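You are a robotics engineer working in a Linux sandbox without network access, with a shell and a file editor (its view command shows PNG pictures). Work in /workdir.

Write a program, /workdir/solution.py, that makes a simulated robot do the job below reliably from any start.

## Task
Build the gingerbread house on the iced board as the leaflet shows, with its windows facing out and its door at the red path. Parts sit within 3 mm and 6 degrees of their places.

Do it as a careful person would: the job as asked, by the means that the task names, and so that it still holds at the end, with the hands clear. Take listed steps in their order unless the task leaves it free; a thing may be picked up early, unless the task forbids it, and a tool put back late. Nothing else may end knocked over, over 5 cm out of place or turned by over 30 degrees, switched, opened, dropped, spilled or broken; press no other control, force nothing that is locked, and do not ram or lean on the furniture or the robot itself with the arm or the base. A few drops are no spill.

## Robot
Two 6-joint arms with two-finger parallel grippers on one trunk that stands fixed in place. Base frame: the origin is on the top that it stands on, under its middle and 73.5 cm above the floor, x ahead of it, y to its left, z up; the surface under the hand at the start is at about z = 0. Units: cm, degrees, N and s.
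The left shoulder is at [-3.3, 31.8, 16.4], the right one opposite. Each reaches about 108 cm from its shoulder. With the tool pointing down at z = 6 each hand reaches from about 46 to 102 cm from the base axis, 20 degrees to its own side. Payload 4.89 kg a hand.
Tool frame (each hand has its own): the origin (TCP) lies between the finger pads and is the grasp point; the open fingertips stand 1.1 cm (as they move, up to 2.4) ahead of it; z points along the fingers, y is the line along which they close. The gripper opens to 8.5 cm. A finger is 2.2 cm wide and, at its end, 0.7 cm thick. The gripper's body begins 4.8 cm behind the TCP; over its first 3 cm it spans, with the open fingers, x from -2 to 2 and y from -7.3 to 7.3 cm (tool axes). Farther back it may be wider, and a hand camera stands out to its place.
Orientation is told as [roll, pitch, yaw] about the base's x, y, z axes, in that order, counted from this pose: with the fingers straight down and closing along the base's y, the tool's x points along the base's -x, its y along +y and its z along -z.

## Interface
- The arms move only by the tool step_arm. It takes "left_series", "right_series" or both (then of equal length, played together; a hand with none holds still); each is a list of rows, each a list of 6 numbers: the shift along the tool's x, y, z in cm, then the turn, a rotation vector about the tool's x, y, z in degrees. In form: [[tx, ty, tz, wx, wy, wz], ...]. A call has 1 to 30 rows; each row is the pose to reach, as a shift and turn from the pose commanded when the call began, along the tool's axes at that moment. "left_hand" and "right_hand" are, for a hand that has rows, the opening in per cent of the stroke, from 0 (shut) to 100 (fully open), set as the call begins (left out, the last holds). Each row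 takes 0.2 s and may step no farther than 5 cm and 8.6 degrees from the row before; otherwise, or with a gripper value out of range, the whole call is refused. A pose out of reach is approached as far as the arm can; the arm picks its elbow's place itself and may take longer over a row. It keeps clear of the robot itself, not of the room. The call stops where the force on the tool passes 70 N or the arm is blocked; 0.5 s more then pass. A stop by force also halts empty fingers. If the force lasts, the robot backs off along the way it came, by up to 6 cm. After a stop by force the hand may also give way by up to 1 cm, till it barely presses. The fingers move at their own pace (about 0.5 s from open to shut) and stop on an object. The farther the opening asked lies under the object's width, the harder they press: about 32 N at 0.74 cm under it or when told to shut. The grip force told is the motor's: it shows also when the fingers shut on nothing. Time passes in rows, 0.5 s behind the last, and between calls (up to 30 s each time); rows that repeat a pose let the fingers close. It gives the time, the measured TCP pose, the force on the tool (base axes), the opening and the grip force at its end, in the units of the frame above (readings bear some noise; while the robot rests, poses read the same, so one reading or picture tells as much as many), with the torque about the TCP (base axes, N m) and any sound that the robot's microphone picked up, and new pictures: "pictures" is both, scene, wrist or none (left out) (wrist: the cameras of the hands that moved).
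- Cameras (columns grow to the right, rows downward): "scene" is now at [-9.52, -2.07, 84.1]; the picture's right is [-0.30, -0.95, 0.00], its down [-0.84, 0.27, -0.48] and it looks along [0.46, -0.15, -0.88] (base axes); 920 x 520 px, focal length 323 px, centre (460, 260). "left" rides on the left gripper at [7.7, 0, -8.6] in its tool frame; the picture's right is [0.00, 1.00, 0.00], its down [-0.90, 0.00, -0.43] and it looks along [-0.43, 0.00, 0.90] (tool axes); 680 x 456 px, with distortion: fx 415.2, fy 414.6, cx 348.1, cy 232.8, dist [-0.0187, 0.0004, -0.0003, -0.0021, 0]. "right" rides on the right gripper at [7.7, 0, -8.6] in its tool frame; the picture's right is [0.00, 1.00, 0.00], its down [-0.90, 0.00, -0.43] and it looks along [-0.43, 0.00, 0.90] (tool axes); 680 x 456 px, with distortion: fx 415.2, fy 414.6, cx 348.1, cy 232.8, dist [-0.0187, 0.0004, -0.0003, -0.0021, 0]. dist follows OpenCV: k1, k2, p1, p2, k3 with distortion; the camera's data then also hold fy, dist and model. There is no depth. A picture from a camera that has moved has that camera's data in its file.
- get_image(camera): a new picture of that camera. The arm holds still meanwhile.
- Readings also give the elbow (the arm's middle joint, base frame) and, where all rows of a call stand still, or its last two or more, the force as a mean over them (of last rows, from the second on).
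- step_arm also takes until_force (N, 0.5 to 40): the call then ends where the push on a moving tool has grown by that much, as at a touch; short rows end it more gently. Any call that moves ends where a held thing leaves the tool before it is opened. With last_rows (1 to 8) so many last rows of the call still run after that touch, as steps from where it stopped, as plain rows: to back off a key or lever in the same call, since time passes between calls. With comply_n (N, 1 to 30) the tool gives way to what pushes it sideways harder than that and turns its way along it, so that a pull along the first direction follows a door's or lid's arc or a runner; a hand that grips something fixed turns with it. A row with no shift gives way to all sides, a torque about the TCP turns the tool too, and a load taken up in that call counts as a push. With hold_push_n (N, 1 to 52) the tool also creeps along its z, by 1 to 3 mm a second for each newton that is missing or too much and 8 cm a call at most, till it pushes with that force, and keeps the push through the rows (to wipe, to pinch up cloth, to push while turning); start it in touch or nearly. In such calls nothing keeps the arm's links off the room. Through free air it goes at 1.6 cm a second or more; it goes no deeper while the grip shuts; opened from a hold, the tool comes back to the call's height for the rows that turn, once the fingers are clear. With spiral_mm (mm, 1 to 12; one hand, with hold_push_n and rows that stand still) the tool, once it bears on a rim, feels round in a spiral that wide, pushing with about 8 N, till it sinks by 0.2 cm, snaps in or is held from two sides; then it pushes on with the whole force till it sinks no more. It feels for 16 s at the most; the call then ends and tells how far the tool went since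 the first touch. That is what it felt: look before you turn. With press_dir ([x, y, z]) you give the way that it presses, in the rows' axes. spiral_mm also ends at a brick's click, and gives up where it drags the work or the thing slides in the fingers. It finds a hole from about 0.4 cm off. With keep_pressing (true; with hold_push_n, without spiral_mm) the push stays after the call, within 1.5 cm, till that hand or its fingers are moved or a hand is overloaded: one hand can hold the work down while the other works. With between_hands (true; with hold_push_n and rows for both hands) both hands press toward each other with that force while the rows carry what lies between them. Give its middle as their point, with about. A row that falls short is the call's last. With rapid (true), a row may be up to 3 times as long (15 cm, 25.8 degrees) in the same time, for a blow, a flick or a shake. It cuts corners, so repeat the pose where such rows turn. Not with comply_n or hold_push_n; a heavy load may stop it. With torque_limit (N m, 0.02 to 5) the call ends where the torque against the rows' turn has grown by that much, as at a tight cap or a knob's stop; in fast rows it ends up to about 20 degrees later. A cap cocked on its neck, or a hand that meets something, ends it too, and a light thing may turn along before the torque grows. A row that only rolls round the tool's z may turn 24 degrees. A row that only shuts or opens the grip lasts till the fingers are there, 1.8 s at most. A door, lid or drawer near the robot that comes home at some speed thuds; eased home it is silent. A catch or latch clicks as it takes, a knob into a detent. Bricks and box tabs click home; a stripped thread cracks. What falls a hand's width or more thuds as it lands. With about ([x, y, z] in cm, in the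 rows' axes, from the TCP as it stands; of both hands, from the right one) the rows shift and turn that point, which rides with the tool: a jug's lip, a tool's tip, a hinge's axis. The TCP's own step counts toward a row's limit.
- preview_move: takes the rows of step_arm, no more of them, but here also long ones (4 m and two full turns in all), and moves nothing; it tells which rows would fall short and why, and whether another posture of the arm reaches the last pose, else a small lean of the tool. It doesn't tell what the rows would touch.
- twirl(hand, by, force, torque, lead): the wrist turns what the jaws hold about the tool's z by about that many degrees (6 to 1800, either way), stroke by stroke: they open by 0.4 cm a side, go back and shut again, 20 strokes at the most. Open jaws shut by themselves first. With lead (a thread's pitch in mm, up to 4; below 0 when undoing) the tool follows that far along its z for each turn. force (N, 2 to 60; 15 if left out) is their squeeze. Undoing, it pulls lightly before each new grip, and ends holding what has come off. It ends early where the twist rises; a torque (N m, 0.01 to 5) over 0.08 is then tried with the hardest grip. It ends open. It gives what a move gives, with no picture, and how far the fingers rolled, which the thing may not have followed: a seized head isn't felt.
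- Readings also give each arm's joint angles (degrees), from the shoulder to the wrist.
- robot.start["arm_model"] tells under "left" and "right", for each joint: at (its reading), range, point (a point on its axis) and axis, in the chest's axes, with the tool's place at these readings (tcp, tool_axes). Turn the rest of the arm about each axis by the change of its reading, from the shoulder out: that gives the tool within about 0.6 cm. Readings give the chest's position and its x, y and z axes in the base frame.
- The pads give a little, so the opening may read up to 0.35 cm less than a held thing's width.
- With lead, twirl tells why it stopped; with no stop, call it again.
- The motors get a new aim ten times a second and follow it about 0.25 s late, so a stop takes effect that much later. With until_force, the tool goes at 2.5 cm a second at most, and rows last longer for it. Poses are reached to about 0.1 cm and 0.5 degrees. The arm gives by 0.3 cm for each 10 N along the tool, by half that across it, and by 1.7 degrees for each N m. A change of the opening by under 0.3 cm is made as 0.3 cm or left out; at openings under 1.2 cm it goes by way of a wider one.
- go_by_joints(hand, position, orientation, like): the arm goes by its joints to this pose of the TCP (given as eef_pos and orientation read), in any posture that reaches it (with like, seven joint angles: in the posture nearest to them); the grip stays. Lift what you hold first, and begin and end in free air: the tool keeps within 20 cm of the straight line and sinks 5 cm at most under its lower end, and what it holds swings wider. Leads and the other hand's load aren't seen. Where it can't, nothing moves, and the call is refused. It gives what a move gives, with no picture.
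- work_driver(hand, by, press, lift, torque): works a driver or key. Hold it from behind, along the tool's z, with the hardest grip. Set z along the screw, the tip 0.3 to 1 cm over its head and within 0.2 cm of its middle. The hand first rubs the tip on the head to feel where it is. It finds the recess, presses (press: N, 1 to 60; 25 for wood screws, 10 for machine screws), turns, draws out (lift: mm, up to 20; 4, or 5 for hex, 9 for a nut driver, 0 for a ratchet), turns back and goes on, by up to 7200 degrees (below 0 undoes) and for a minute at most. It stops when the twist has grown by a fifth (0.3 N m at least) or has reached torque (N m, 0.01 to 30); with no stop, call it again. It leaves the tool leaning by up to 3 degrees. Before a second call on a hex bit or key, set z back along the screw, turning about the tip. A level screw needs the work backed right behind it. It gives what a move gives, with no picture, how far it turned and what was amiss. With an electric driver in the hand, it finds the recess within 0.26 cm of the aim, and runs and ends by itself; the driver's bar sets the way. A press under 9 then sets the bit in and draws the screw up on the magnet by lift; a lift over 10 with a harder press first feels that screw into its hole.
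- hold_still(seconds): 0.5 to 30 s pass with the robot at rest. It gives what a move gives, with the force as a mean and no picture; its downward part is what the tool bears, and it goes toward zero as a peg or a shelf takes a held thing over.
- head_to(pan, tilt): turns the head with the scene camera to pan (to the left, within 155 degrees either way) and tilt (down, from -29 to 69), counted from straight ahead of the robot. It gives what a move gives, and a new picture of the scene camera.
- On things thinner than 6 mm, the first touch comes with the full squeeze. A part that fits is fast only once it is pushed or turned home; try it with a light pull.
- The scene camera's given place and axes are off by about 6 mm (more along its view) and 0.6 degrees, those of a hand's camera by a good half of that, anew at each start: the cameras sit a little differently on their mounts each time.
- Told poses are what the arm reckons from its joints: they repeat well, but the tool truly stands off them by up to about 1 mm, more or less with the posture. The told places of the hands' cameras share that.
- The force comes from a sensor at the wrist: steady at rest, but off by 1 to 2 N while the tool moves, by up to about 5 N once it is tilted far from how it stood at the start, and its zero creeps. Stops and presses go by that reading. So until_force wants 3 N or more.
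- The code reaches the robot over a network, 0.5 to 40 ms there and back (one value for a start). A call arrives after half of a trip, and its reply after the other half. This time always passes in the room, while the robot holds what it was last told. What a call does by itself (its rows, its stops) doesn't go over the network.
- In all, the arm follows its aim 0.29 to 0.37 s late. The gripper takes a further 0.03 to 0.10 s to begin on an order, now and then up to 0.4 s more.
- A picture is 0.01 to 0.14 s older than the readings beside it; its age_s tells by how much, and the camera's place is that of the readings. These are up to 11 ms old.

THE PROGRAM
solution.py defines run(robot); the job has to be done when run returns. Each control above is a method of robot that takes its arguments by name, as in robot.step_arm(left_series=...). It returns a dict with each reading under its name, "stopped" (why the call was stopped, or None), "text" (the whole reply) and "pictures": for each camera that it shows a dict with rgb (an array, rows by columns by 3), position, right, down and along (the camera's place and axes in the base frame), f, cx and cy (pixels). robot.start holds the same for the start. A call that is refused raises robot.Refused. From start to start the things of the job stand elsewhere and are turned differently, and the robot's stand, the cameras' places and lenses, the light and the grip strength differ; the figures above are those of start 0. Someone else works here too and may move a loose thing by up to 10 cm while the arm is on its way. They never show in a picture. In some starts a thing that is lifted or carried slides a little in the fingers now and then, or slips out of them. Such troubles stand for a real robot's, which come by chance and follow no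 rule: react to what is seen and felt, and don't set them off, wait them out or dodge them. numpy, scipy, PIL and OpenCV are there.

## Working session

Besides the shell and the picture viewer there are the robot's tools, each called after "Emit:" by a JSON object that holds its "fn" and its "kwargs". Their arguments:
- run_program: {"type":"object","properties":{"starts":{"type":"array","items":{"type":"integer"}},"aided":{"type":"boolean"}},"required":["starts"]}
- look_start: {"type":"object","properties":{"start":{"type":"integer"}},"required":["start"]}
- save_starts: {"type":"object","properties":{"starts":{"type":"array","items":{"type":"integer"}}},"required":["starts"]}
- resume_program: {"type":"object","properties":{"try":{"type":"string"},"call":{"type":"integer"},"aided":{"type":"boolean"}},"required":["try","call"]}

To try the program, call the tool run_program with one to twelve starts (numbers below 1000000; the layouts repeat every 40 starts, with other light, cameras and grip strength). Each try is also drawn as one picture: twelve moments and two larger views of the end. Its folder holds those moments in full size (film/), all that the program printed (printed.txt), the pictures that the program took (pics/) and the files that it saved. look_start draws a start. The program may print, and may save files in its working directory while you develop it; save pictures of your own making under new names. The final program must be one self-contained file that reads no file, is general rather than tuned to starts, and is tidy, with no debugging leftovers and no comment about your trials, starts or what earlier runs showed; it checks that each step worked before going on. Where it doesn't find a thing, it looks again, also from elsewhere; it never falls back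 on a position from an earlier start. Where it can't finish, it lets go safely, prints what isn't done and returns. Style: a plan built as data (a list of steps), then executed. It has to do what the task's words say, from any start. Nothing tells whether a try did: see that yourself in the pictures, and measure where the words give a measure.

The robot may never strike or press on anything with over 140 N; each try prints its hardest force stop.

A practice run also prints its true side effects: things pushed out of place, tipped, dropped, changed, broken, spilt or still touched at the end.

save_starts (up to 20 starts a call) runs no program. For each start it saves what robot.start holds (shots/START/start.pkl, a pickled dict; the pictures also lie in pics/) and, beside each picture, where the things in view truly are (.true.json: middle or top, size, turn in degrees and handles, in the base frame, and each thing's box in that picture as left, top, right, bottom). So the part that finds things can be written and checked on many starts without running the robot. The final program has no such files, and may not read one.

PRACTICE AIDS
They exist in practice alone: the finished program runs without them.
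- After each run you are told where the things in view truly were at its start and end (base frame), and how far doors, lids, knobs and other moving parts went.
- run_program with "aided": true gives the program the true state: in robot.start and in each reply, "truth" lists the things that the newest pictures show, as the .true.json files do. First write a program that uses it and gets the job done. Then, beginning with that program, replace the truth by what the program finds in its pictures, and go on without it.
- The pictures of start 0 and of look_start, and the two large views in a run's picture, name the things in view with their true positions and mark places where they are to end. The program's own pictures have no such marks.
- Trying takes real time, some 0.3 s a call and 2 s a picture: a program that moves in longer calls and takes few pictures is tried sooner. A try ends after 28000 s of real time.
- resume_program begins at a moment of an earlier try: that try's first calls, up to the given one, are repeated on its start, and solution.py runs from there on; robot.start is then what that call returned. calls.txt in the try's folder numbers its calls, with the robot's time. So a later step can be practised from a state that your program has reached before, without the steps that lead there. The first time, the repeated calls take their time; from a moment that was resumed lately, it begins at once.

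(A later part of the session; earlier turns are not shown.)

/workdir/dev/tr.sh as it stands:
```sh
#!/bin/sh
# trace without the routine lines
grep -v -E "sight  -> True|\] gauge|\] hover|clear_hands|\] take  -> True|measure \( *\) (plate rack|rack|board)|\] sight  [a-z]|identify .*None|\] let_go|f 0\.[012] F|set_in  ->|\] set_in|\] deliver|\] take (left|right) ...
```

```bash
cd /workdir; dev/tr.sh 036_start42 200 | awk '/FORCED/{f=1} f' | grep -v -E "^\[[0-9]+ [0-9]+s\] (do |wall ->|board ->|inspect|anywhere|stops)" | head -42 | cut -c1-200; echo; dev/tr.sh 036_start54 200 | awk '/FORCED/{f=1} f' | grep -E "NOTED|choose|\] \. |SETBACK" | head -40 | cut -c1-170
```

```text
[39 150s] FORCED TOPPLE wall <14.70,14.84,0.89 h44.7 t40.3>
[40 151s] TRUE [ 0.09 -1.02 0.54] yaw 46.0 tilt 50 vs <14.70,14.84,0.88 h44.7 t40.3>
[41 153s] TRUE [ 0.22 -2.14 8.94] yaw 46.0 tilt 90 vs <17.90,11.67,6.21 h44.7 t40.3>
[41 153s] SETBACK in set_in toppled
[41 153s] retrieve wall
[49 182s] seek -> (<14.02,15.26,0.24 h45.6 t88.6> 0.71) cpu6.5
[49 182s] NOTED wall <14.02,15.26,0.24 h45.6 t88.6> askew True depth 0.0 (array([ 0.04, -0.07, -0.01]), 46.0, 90)
[49 182s] choose left wall -> (Move(3.51 left wall <14.02,15.26,0.24 h45.6 t88.6> grasp6.0<-4.80,1.87,3.00 h0.0 t90.0> to wall<38.00,-33.88,5.88 h0.0 t45.0>) Move(0.00 right wall <14.02,15.26,0.24 h45
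[56 208s] . left w 5.88 f 2.6 F [0.0, 0.6, 0.2] z 2.13 stopped in row 2 (left hand): the held thing left the tool; the comman 
[58 210s] . left w 5.85 f 4.0 F [-0.5, 0.3, 1.9] z 2.18 
[60 212s] . left w 5.71 f 5.4 F [0.1, -0.2, 6.3] z 2.39 
[62 215s] . left w 5.32 f 1.1 F [0.2, 0.2, 5.2] z 2.62 
[64 219s] SETBACK in take the fingers found no hold on the wall
[64 219s] retrieve wall
[73 256s] seek -> (<14.18,15.31,0.29 h45.0 t88.3> 0.72) 
[73 256s] NOTED wall <14.18,15.31,0.29 h45.0 t88.3> askew True depth 0.0 (array([-0. , 0.01, -0.08]), 45.0, 90)
[73 256s] choose left wall -> (Move(2.75 right wall <14.18,15.31,0.29 h45.0 t88.3> grasp6.0<-4.80,1.87,3.00 h0.0 t90.0> to wall<38.00,-38.12,5.88 h-180.0 t45.0>) Move(0.00 left wall <14.18,15.31,0.29 
[80 275s] . right w 5.8 f 3.9 F [-1.2, -0.2, 1.3] z 2.22 
[82 278s] . right w 5.8 f 4.9 F [-0.8, 0.5, 2.5] z 2.33 
[84 280s] . right w 5.71 f 7.1 F [-0.2, -1.0, 5.0] z 2.39 
[85 282s] TRUE [ 0.13 -0.15 1.32] yaw 44.0 tilt 90 vs <14.09,15.32,1.62 h45.0 t90.0>
[85 282s] SETBACK in take the wall slipped out of the fingers
[86 284s] retrieve wall
[94 313s] seek -> (<14.10,15.55,0.22 h44.5 t88.4> 0.74) 
[94 313s] NOTED wall <14.10,15.55,0.22 h44.5 t88.4> askew True depth 0.0 (array([-0. , -0.01, 0. ]), 44.0, 90)
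[94 313s] choose left wall -> (Move(3.83 left wall <14.10,15.55,0.22 h44.5 t88.4> grasp6.0<-2.58,2.01,3.00 h8.0 t90.0> to wall<38.26,-33.86,5.91 h-2.1 t45.9>) Move(0.00 right wall <14.10,15.55,0.22 h4
[101 333s] . left w 5.88 f 1.8 F [0.4, 0.0, 1.0] z 2.32 
[103 336s] . left w 5.77 f 5.6 F [-0.1, -0.1, 0.9] z 2.36 
[105 338s] . left w 5.71 f 8.5 F [-0.8, 0.7, 4.9] z 2.42 
[106 340s] TRUE [ 0.05 -0.03 -0. ] yaw 45.0 tilt 90 vs <14.17,15.47,3.19 h44.8 t89.9>
[107 345s] TRUE [ 0.01 -0.03 -0. ] yaw -2.0 tilt 46 vs <38.14,-33.88,5.83 h-2.2 t46.0>
[108 347s] SETBACK in take found no free way for the right arm
[108 347s] withdraw 
[110 354s] VERDICT ['left wall off 13.97 tilt 46 yaw 3', 'right wall off 20.95 tilt 46 yaw 177', 'window gable off 34.21 tilt 0 yaw 1', 'door gable off 30.55 tilt 0 yaw 179', 'left roof off 19.97 tilt

[40 138s] SETBACK in set_in toppled
[46 158s] NOTED wall <17.10,7.22,0.19 h90.6 t88.7> askew True depth 0.0 (array([-0. , -0.05, 0.04]), 91.0, 90)
[46 158s] choose left wall -> (Move(3.84 left wall <17.10,7.22,0.19 h90.6 t88.7> grasp6.0<4.80,1.87,3.00 h180.0 t90.0> to wall<29.42,-14.11,5.95 h154.5 t46.9>) Move(0.00 
[59 217s] NOTED wall <11.90,15.25,0.25 h90.9 t88.8> askew True depth 0.0 (array([-0.1 , 0. , -0.01]), 91.0, 90)
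[59 217s] choose left wall -> (Move(3.11 left wall <11.90,15.25,0.25 h90.9 t88.8> grasp6.0<-4.80,1.87,3.00 h0.0 t90.0> to wall<23.84,5.06,5.88 h-60.0 t45.0>) Move(0.00 ri
[68 253s] . left w 5.91 f 2.4 F [1.0, -0.2, -0.5] z 2.24 
[70 256s] . left w 5.85 f 4.2 F [0.9, -0.1, 0.3] z 2.27 
[72 259s] . left w 5.8 f 5.7 F [0.6, -0.2, 0.4] z 2.24 
[74 261s] . left w 5.63 f 5.4 F [-0.4, -0.5, 6.0] z 2.47 
[76 265s] SETBACK in take the fingers found no hold on the wall
[86 304s] NOTED wall <12.26,15.25,0.34 h90.7 t89.7> askew True depth 0.0 (array([-0.06, 0.01, -0.02]), 91.0, 90)
[86 304s] choose left wall -> (Move(2.55 left wall <12.26,15.25,0.34 h90.7 t89.7> grasp6.0<-4.80,1.87,3.00 h180.0 t90.0> to wall<23.06,-13.84,5.88 h-150.0 t45.0>) Move(0.
[96 337s] . left w 5.91 f 2.0 F [0.7, -0.2, 2.4] z 2.3 
[98 339s] . left w 5.68 f 2.0 F [-0.3, 1.7, 6.5] z 2.5 
[100 343s] . left w 5.43 f 0.3 F [0.0, 0.1, 2.1] z 2.61 
[102 345s] . left w 5.15 f 3.2 F [0.0, 0.4, 4.0] z 2.65 
[104 349s] SETBACK in take the fingers found no hold on the wall
[110 369s] NOTED wall <12.49,15.20,0.31 h90.8 t89.8> askew True depth 0.0 (array([-0.09, 0.06, -0. ]), 91.0, 90)
[110 369s] choose left wall -> (Move(2.55 right wall <12.49,15.20,0.31 h90.8 t89.8> grasp6.0<-4.80,1.87,3.00 h0.0 t90.0> to wall<30.00,-30.12,5.88 h-180.0 t45.0>) Move(0.
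[119 403s] . right w 5.91 f 2.3 F [0.1, -0.4, 3.3] z 2.26 
[121 406s] . right w 5.8 f 3.8 F [-0.2, -0.4, 4.1] z 2.32 
[123 409s] . right w 5.52 f 0.5 F [0.7, -0.9, 1.9] z 2.41 
[125 411s] . right w 5.35 f 0.9 F [-0.2, -0.3, 2.9] z 2.42 
[127 415s] SETBACK in take the fingers found no hold on the wall
[135 447s] NOTED wall <12.71,15.25,0.20 h92.1 t88.3> askew True depth 0.0 (array([-0.01, 0.04, 0.01]), 92.0, 90)
[135 447s] choose left wall -> (Move(3.65 right wall <12.71,15.25,0.20 h92.1 t88.3> grasp6.0<-4.80,1.87,3.00 h180.0 t90.0> to wall<30.00,-30.12,5.88 h-180.0 t45.0>) Move(
[144 479s] . right w 5.71 f 1.7 F [0.2, -1.2, 3.5] z 2.45 
[146 482s] . right w 5.68 f 0.4 F [0.5, -0.9, 0.4] z 2.5 
[148 485s] . right w 5.52 f 0.5 F [-0.2, -0.6, 2.7] z 2.5 
[150 488s] . right w 5.35 f 0.9 F [0.2, -0.8, 3.6] z 2.54 
[152 491s] SETBACK in take the fingers found no hold on the wall
[159 520s] NOTED wall <12.96,15.29,0.34 h92.1 t89.5> askew True depth 0.0 (array([ 0.04, 0.1 , -0.01]), 92.0, 90)
[159 520s] choose left wall -> (Move(3.00 left wall <12.96,15.29,0.34 h92.1 t89.5> grasp6.0<-2.30,1.87,3.00 h180.0 t90.0> to wall<29.86,-9.63,6.16 h20.5 t52.2>) Move(0.00
[167 544s] . left w 5.88 f 3.1 F [0.1, 0.0, 0.2] z 2.24 stopped in row 2 (left hand): the held thing left the tool; the comman 
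[169 546s] . left w 5.85 f 2.7 F [1.0, 0.6, 3.4] z 2.38 
[171 549s] . left w 5.8 f 4.6 F [1.0, 0.4, 3.9] z 2.41 
[173 552s] . left w 5.4 f 1.8 F [1.1, 0.4, 4.3] z 2.57 
[175 556s] SETBACK in take the fingers found no hold on the wall
[181 577s] NOTED wall <12.81,15.34,0.33 h91.3 t89.2> askew True depth 0.0 (array([-0.11, 0.09, 0.01]), 92.0, 90)
[181 577s] choose left wall -> (Move(3.42 left wall <12.81,15.34,0.33 h91.3 t89.2> grasp6.0<-2.58,2.01,3.00 h-172.0 t90.0> to wall<39.29,-34.28,5.91 h-32.1 t45.9>) Move(0
```

```bash
cd /workdir && ls && wc -l src/*.py && cat dev/mk.sh dev/mkd.sh && cat src/a_geometry.py src/b_kit.py
```

```text
dev
pics
runs
shots
solution.py
src
start0
   139 src/a_geometry.py
   188 src/b_kit.py
   508 src/c_vision.py
   287 src/d_motion.py
   168 src/e_plan.py
   205 src/f_site.py
   272 src/g_scout.py
   448 src/h_builder.py
  2215 total
#!/bin/sh
cd /workdir; cat src/*.py "$@" > solution.py && python -c "import solution" && wc -l solution.py
#!/bin/sh
# mkd.sh seed 'step','step'
cd /workdir; printf "\nDROP_SEED, DROP_STEPS = $1, [$2]\n" > /tmp/dd.py; dev/mk.sh dev/tail.py /tmp/dd.py dev/${3:-drop}.py
"""Builds the gingerbread house on the iced board. Units: cm, degrees, N, s."""
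from collections import Counter
from contextlib import suppress
from copy import copy
from dataclasses import dataclass, field, replace
from functools import partial
from itertools import chain, groupby, product

import cv2
import numpy as np
from scipy.ndimage import map_coordinates, uniform_filter1d
from scipy.spatial.transform import Rotation

# ------------------------------------------------------------------ geometry

X, Y, Z = np.eye(3)
DOWN = np.diag([-1.0, 1.0, -1.0])   # the tool's axes at orientation [0, 0, 0]


class Setback(Exception):
    """Something did not work out; the step may be tried again."""


def pose(place=(0, 0, 0), axes=np.eye(3)):
    frame = np.eye(4)
    frame[:3, :3], frame[:3, 3] = axes, place
    return frame


def shift(x=0.0, y=0.0, z=0.0):
    return pose((x, y, z))


def turn(axis, degrees=1.0):
    return pose(axes=cv2.Rodrigues(np.radians(degrees) * np.asarray(axis, float))[0])


def inverse(frame):
    return pose(-frame[:3, :3].T @ frame[:3, 3], frame[:3, :3].T)


def apply(frame, points):
    return np.asarray(points, float) @ frame[:3, :3].T + frame[:3, 3]


def from_row(row):
    """The pose that a shift and a rotation vector stand for."""
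    return shift(*row[:3]) @ turn(row[3:6])


def to_row(frame):
    return np.r_[frame[:3, 3], Rotation.from_matrix(frame[:3, :3]).as_rotvec(degrees=True)]


def apart(first, second):
    """The distance and the angle between two poses."""
    row = to_row(inverse(first) @ second)
    return np.linalg.norm(row[:3]), np.linalg.norm(row[3:])


def heading(frame):
    return np.degrees(np.arctan2(frame[1, 0], frame[0, 0]))


def unit(vectors):
    return vectors / np.maximum(np.linalg.norm(vectors, axis=-1, keepdims=True), 1e-12)


def rectangle(half_x, half_y, x=0.0, y=0.0):
    return np.array([[-1, -1], [1, -1], [1, 1], [-1, 1]]) * [half_x, half_y] + [x, y]


def ellipse(half_x, half_y, x=0.0, y=0.0, corners=16):
    angles = np.arange(corners) * 2 * np.pi / corners
    scale = 2 / (1 + np.cos(np.pi / corners))
    return np.c_[np.cos(angles), np.sin(angles)] * [half_x, half_y] * scale + [x, y]


def rounded(half_x, half_y, radius, steps=6):
    angles = np.radians([90 * (quarter + i / steps) for quarter in range(4) for i in range(steps + 1)])
    middles = np.repeat([[1, 1], [-1, 1], [-1, -1], [1, -1]], steps + 1, axis=0)
    return middles * [half_x - radius, half_y - radius] + radius * np.c_[np.cos(angles), np.sin(angles)]


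def mirrored(half):
    """An outline from its half at x >= 0."""
    return np.array(list(half) + [(-x, y) for x, y in reversed(half) if x > 0])


class Prism:
    """An outline, with any holes, drawn out along the z axis of a frame."""

    def __init__(self, colour, loops, low, high, frame=np.eye(4), sharp=True):
        self.colour, self.low, self.high, self.frame, self.sharp = colour, low, high, frame, sharp
        self.first = np.vstack(loops)
        self.side = np.vstack([np.roll(loop, -1, axis=0) - loop for loop in loops])
        least, most = np.r_[self.first.min(0), low], np.r_[self.first.max(0), high]
        self.middle, self.radius = (least + most) / 2, np.linalg.norm(most - least) / 2

    def hit(self, eye, rays):
        """How far each ray goes till it meets the solid."""
        caps = (np.array([[self.low], [self.high]]) - eye[2]) / (rays[:, 2] + 1e-12)
        near, far = np.maximum(caps.min(0), 0), caps.max(0)
        across = np.c_[rays[:, 1] + 1e-9, -rays[:, 0]]
        offset, slant = self.first - eye[:2], across @ -self.side.T + 1e-15
        share = across @ offset.T / slant
        reach = (offset[:, 0] * self.side[:, 1] - offset[:, 1] * self.side[:, 0]) / slant
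        crossing = (share >= 0) & (share < 1) & (reach > near[:, None])
        way = np.where(crossing.sum(1) % 2, near, np.where(crossing, reach, np.inf).min(1))
        return np.where(way <= far, way, np.inf)

    def edges(self, eye, spacing):
        """Points on the solid's edges, and the edges' directions there."""
        flat = np.c_[self.side, np.zeros(len(self.side))]
        foot, head = (np.c_[self.first, np.full(len(flat), z)] for z in (self.low, self.high))
        starts, spans = np.vstack([foot, head, foot]), np.vstack([flat, flat, head - foot])
        counts = np.ceil(np.linalg.norm(spans, axis=1) / spacing).astype(int)
        shares = np.concatenate([(np.arange(count) + 0.5) / count for count in counts])
        spans = np.repeat(spans, counts, axis=0)
        return np.repeat(starts, counts, axis=0) + shares[:, None] * spans, unit(spans)


class Ball:
    def __init__(self, colour, radius, place=(0, 0, 0), sharp=True):
        self.colour, self.radius, self.sharp = colour, radius, sharp
        self.frame, self.middle = pose(place), np.zeros(3)

    def hit(self, eye, rays):
        nearest = -rays @ eye
        room = self.radius ** 2 - eye @ eye + nearest ** 2
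        return np.where(room > 0, nearest - np.sqrt(np.abs(room)), np.inf)

    def edges(self, eye, spacing):
        """Points on the ball's rim as the eye sees it, and the rim's directions there."""
        toward, lean = unit(eye), self.radius / np.linalg.norm(eye)
        side = unit(np.cross(toward, [0.3, 0.5, 0.8]))
        angles = np.arange(0, 2 * np.pi, spacing / self.radius)[:, None]
        outward = np.cos(angles) * side + np.sin(angles) * np.cross(toward, side)
        return self.radius * (outward * np.sqrt(1 - lean ** 2) + toward * lean), np.cross(toward, outward)


# ------------------------------------------------------------------- the kit

# Each colour's brightness, redness and blueness: logarithms, counted from the table's.
COLOURS = {
    "table": (-0.15, 0, 0), "white": (0.2, 0.15, -0.135), "dark": (-0.95, 0.07, -0.05),
    "brown": (-0.7, 0.55, -0.51), "wood": (-0.2, 0.31, -0.36), "pink": (-0.25, 0.52, 0.04),
    "red": (-1.15, 0.85, -0.08), "green": (-0.45, -0.38, -0.66), "orange": (-0.15, 0.65, -1.0),
    "yellow": (-0.35, 0.38, -0.95),
}
COLOUR = {name: index for index, name in enumerate(COLOURS)}

UPRIGHT = turn(X, 90)               # stands an outline on its foot, its face toward -y
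SLOPE = 40.0                        # of the roof
APEX = 5.0 + 5.4 * np.tan(np.radians(SLOPE))
FLOOR = 1.4                         # height of the grooves' floor
TAB = 4.08                          # from a gable's apex to the middle of its tabs
KNOB = -0.31                        # from a roof's middle to its holes and knob, toward the eave
STICK = 4.3                         # from the lollipop's middle to its tip


@dataclass(eq=False)
class Shape:
    """What a thing looks like, and the room that it takes."""
    solids: list
    key: str                        # the colours to seek it by
    spot: tuple                     # the middle of those colours
    area: tuple                     # the least and most of them that a view from above shows
    blocks: list                    # (low corner, high corner, frame) of boxes that hold it
    period: float = 360             # it looks the same after this turn about z


def block(half_x, half_y, low, high, x=0.0, y=0.0, frame=np.eye(4)):
    return np.array([x - half_x, y - half_y, low]), np.array([x + half_x, y + half_y, high]), frame


def plate(colour, loops, half=0.3, sharp=True):
    return Prism(colour, loops, -half, half, UPRIGHT, sharp)


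def icing(colour, outline, height=0.04):
    """A picture on the face of an upright plate."""
    return Prism(colour, [outline], 0.3, 0.3 + height, UPRIGHT, sharp=False)


def window(half, x, z):
    return [icing("white", rectangle(half, half, x, z), 0.06),
            icing("yellow", rectangle(half - 0.17, half - 0.17, x, z), 0.07)]


def ribbon(points, half):
    points = np.asarray(points, float)
    along = unit(np.gradient(points, axis=0))
    return np.vstack([points + along[:, ::-1] * [half, -half], (points - along[:, ::-1] * [half, -half])[::-1]])


def slope_frame(side):
    """On a gable's slope at its tab: x down the slope, z out of it."""
    return turn(Z, 90 - 90 * side) @ shift(z=APEX) @ turn(Y, SLOPE) @ shift(x=TAB)


def wall_shape():
    outline = mirrored([(5.8, 0), (5.8, 6), (4.5, 6), (4.35, 5.7), (4.35, 2.77), (3.65, 2.77),
                        (3.65, 5.7), (3.5, 6)])
    solids = [plate("brown", [outline]), icing("white", rectangle(3.25, 0.15, 0, 1.3), 0.1),
              *window(0.97, -1.7, 3.25), *window(0.97, 1.7, 3.25)]
    return Shape(solids, "brown", (0, 0, 3), (5, 150), [block(5.8, 0.3, 0, 6)])


def gable_shape(height, front):
    tab = apply(slope_frame(1), [(0.6, 0, 0), (0.6, 0, 0.75), (0.37, 0, 1), (-0.37, 0, 1),
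                                 (-0.6, 0, 0.75), (-0.6, 0, 0)])[:, ::2]
    outline = mirrored([(3.1, 0), (3.25, 0.35), (3.25, 2.8), (3.95, 2.8), (3.95, 0.35), (4.1, 0), (5.4, 0),
                        (5.4, 5), *map(tuple, tab), (0.3, APEX - 0.25), (0.3, height - 0.2), (0.15, height)])
    trim = icing("white", ribbon([(-4.1, 5), (0, 8.5), (4.1, 5)], 0.2), 0.1)
    blocks = [block(5.4, 0.3, 0, 5), block(0.3, 0.3, 5, height)]
    for side in (1, -1):
        blocks += [block(3.5, 0.3, -4, 0, -0.55, frame=slope_frame(side)),
                   block(0.6, 0.3, 0, 1, frame=slope_frame(side))]
    return Shape([plate("brown", [outline]), trim, *front], "brown", (0, 0, 4), (5, 200), blocks)


def roof_shape():
    holes = [rectangle(0.68, 0.41, KNOB, y) for y in (-4, 4)]
    along = np.linspace(-5.45, 5.45, 25)
    wave = 0.7 * np.abs(np.sin(along * np.pi / 1.817))
    solids = [Prism("brown", [rectangle(3.4, 5.78), *holes], 0, 0.6),
              Prism("green", [ellipse(0.78, 0.78, KNOB, corners=10)], 0.6, 1.6, sharp=False),
              Ball("green", 0.74, (KNOB, 0, 1.5), sharp=False)]
    solids += [Prism("white", [ribbon(np.c_[x + wave, along], 0.09)], 0.6, 0.74, sharp=False)
               for x in (-2.66, 0.94, 2.34)]
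    blocks = [block(3.4, 5.8, 0, 0.6), block(0.8, 0.8, 0.6, 2.2, KNOB)]
    return Shape(solids, "green", (KNOB, 0, 1.5), (0.8, 9), blocks)


def wafer_shape():
    solids = [Prism("pink", [rectangle(1.1, 5.6), rectangle(0.4, 0.4, 0, 4), rectangle(0.4, 0.4, 0, -4)], 0, 1.5)]
    solids += [Ball("white", 0.22, (0, 0.8 * i, 1.5), sharp=False) for i in range(-3, 4)]
    return Shape(solids, "pink", (0, 0, 1), (6, 70), [block(1.1, 5.6, 0, 1.5)], 180)


def chimney_shape():
    solids = [Prism("red", [rectangle(1, 1)], 0, 2.6), Prism("white", [rounded(1.03, 1.03, 0.2, 2)], 2.6, 2.95)]
    return Shape(solids, "red pink", (0, 0, 1.2), (0.4, 16), [block(1, 1, 0, 3)], 90)


def tree_shape():
    crown = [(2.1, 1.35), (1.05, 3.15), (1.65, 3.15), (0.62, 4.8), (1.2, 4.8), (0, 6.6)]
    solids = [plate("brown", [mirrored([(0.8, 0), (0.8, 1.35), *crown])], 0.31)]
    solids += [Prism("green", [mirrored(crown)], face - 0.001, face + 0.001, UPRIGHT, sharp=False) for face in (-0.31, 0.31)]
    blocks = [block(2.1, 0.3, 1.35, 3.5), block(1.3, 0.3, 0, 6.6)]
    return Shape(solids, "green", (0, 0, 3.3), (1, 25), blocks, 180)


def lollipop_shape():
    solids = [Ball("orange", 1.15), Prism("white", [ellipse(1.15, 1.15)], -0.15, 0.19),
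              Prism("white", [ellipse(0.22, 0.22, corners=10)], -STICK, -1)]
    return Shape(solids, "orange", (0, 0, 0), (0.8, 12), [block(0.9, 0.9, -1, 1), block(0.25, 0.25, -STICK, -1)])


def board_shape():
    half = 0.4
    quarter = [(3.6 - half, 4 + half), (3.6 - half, 5.875), (3.6 + half, 5.875), (3.6 + half, 4 + half),
               (5.53, 4 + half), (5.53, 4 - half), (3.6 + half, 4 - half)]
    grooves = mirrored(quarter + [(x, -y) for x, y in reversed(quarter)])
    loops = [rounded(11.8, 8.3, 2), grooves, rectangle(3.6 - half, 4 - half), rectangle(0.885, half, -9, -4.5),
             rectangle(0.885, half, 9, 3), ellipse(0.29, 0.29, 8.5, -5.8, 8)]
    solids = [Prism("dark", [rectangle(12.5, 9)], 0, FLOOR, sharp=False), Prism("white", loops, 2.02, 2.08),
              Prism(None, loops, FLOOR, 2.02, sharp=False)]       # the icing's sides may be light or in shade
    solids += [Prism("red", [ellipse(0.81, 0.455, x, y)], 2.08, 2.14)
               for x, y in ((0, -5.2), (-0.3, -6.4), (0.2, -7.6))]
    return Shape(solids, "white", (0, 0, 2), (100, np.inf), [block(12.5, 9, 0, 2.1)])


def leaflet_shape():
    lean = shift(y=-9.65) @ turn(X, -27)
    solids = [Prism("white", [rectangle(21, 0.15, 0, 0.15)], 0, 29.7, lean)]
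    blocks = [block(21, 0.3, 0, 29.7, y=0.3, frame=lean), block(21, 9.65, 0, 0.4),
              block(21, 5, 0, 18, y=4.65), block(21, 7, 0, 9, y=2.65)]
    return Shape(solids, "white", tuple(apply(lean, (0, 0, 4))), (150, np.inf), blocks)


def rack_shape(outline, holes, key, spot, area):
    solids = [Prism("wood", [outline, *holes], 0.4, 1.6), Prism("wood", [outline], 0, 0.4)]
    return Shape(solids, key, spot, area, [block(*outline.max(0), 0, 1.6)])


def loaded(holder, contents):
    """The shape of a rack or the board with parts, given as (shape, pose), on it."""
    whole = replace(holder, solids=list(holder.solids), blocks=list(holder.blocks))
    for shape, place in contents:
        whole.blocks += [(low, high, place @ frame) for low, high, frame in shape.blocks]
        for solid in shape.solids:
            whole.solids.append(copy(solid))
            whole.solids[-1].frame = place @ solid.frame
    return whole


WALL, ROOF, WAFER, CHIMNEY = wall_shape(), roof_shape(), wafer_shape(), chimney_shape()
TREE, LOLLIPOP, BOARD, LEAFLET = tree_shape(), lollipop_shape(), board_shape(), leaflet_shape()
SMALL = TREE, LOLLIPOP              # the fingers hide most of these
ARCH = mirrored([(1, 0), (1, 0.68), (0.85, 0.85), (0.5, 0.97), (0, 1)])
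DOOR_GABLE = gable_shape(11.0, [icing("white", ARCH * [1.42, 3.9] + [0, 0.85], 0.06),
                                icing("red", ARCH * [1.22, 3.72] + [0, 0.85], 0.07),
                                icing("white", ellipse(0.6, 0.6, 0, 6.3, 8), 0.06)])
WINDOW_GABLE = gable_shape(12.3, window(1.5, 0, 4.15))
PLATE_RACK = rack_shape(rounded(6.6, 10.5, 0.5, 2), [rectangle(6, 0.4, 0, y) for y in (-9, -3, 3, 9)],
                        "brown wood", (0, 0, 2), (15, np.inf))
TREE_RACK = rack_shape(rounded(8.9, 1.5, 0.5, 2), [rectangle(0.9, 0.37, x) for x in (0, -6.8)],
                       "green", (0, 0, 3.7), (1, 25))


def finger_solids(width):
    """The fingers as the hand's camera sees them, drawn a little large."""
    tip, pad = fingertip(width) + 0.25, width / 2
    outline = np.array([(pad - 0.05, tip), (pad + 1, tip), (pad + 1.7, tip - 0.6), (pad + 1.7, tip - 4),
                        (pad + 3.8, tip - 4.2), (8, -8), (pad - 0.05, -8)])
    knuckle = np.array([(pad + 0.1, tip - 4), (pad + 3.8, tip - 4.2), (8, -8), (0, -8), (0, -5),
                        (min(pad, 1.5), -5)])
    sideways = pose(axes=np.c_[Y, Z, X])
    return [Prism(None, [loop * [side, 1]], -half, half, sideways)
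            for side in (1, -1) for loop, half in ((outline, 1.3), (knuckle, 2.0))]


def fingertip(width):
    """How far the fingertips stand ahead of the TCP at this opening."""
    return np.interp(width, [0, 2.1, 4.2, 6.4, 8.5], [2.45, 2.45, 2.25, 1.85, 1.15])
```

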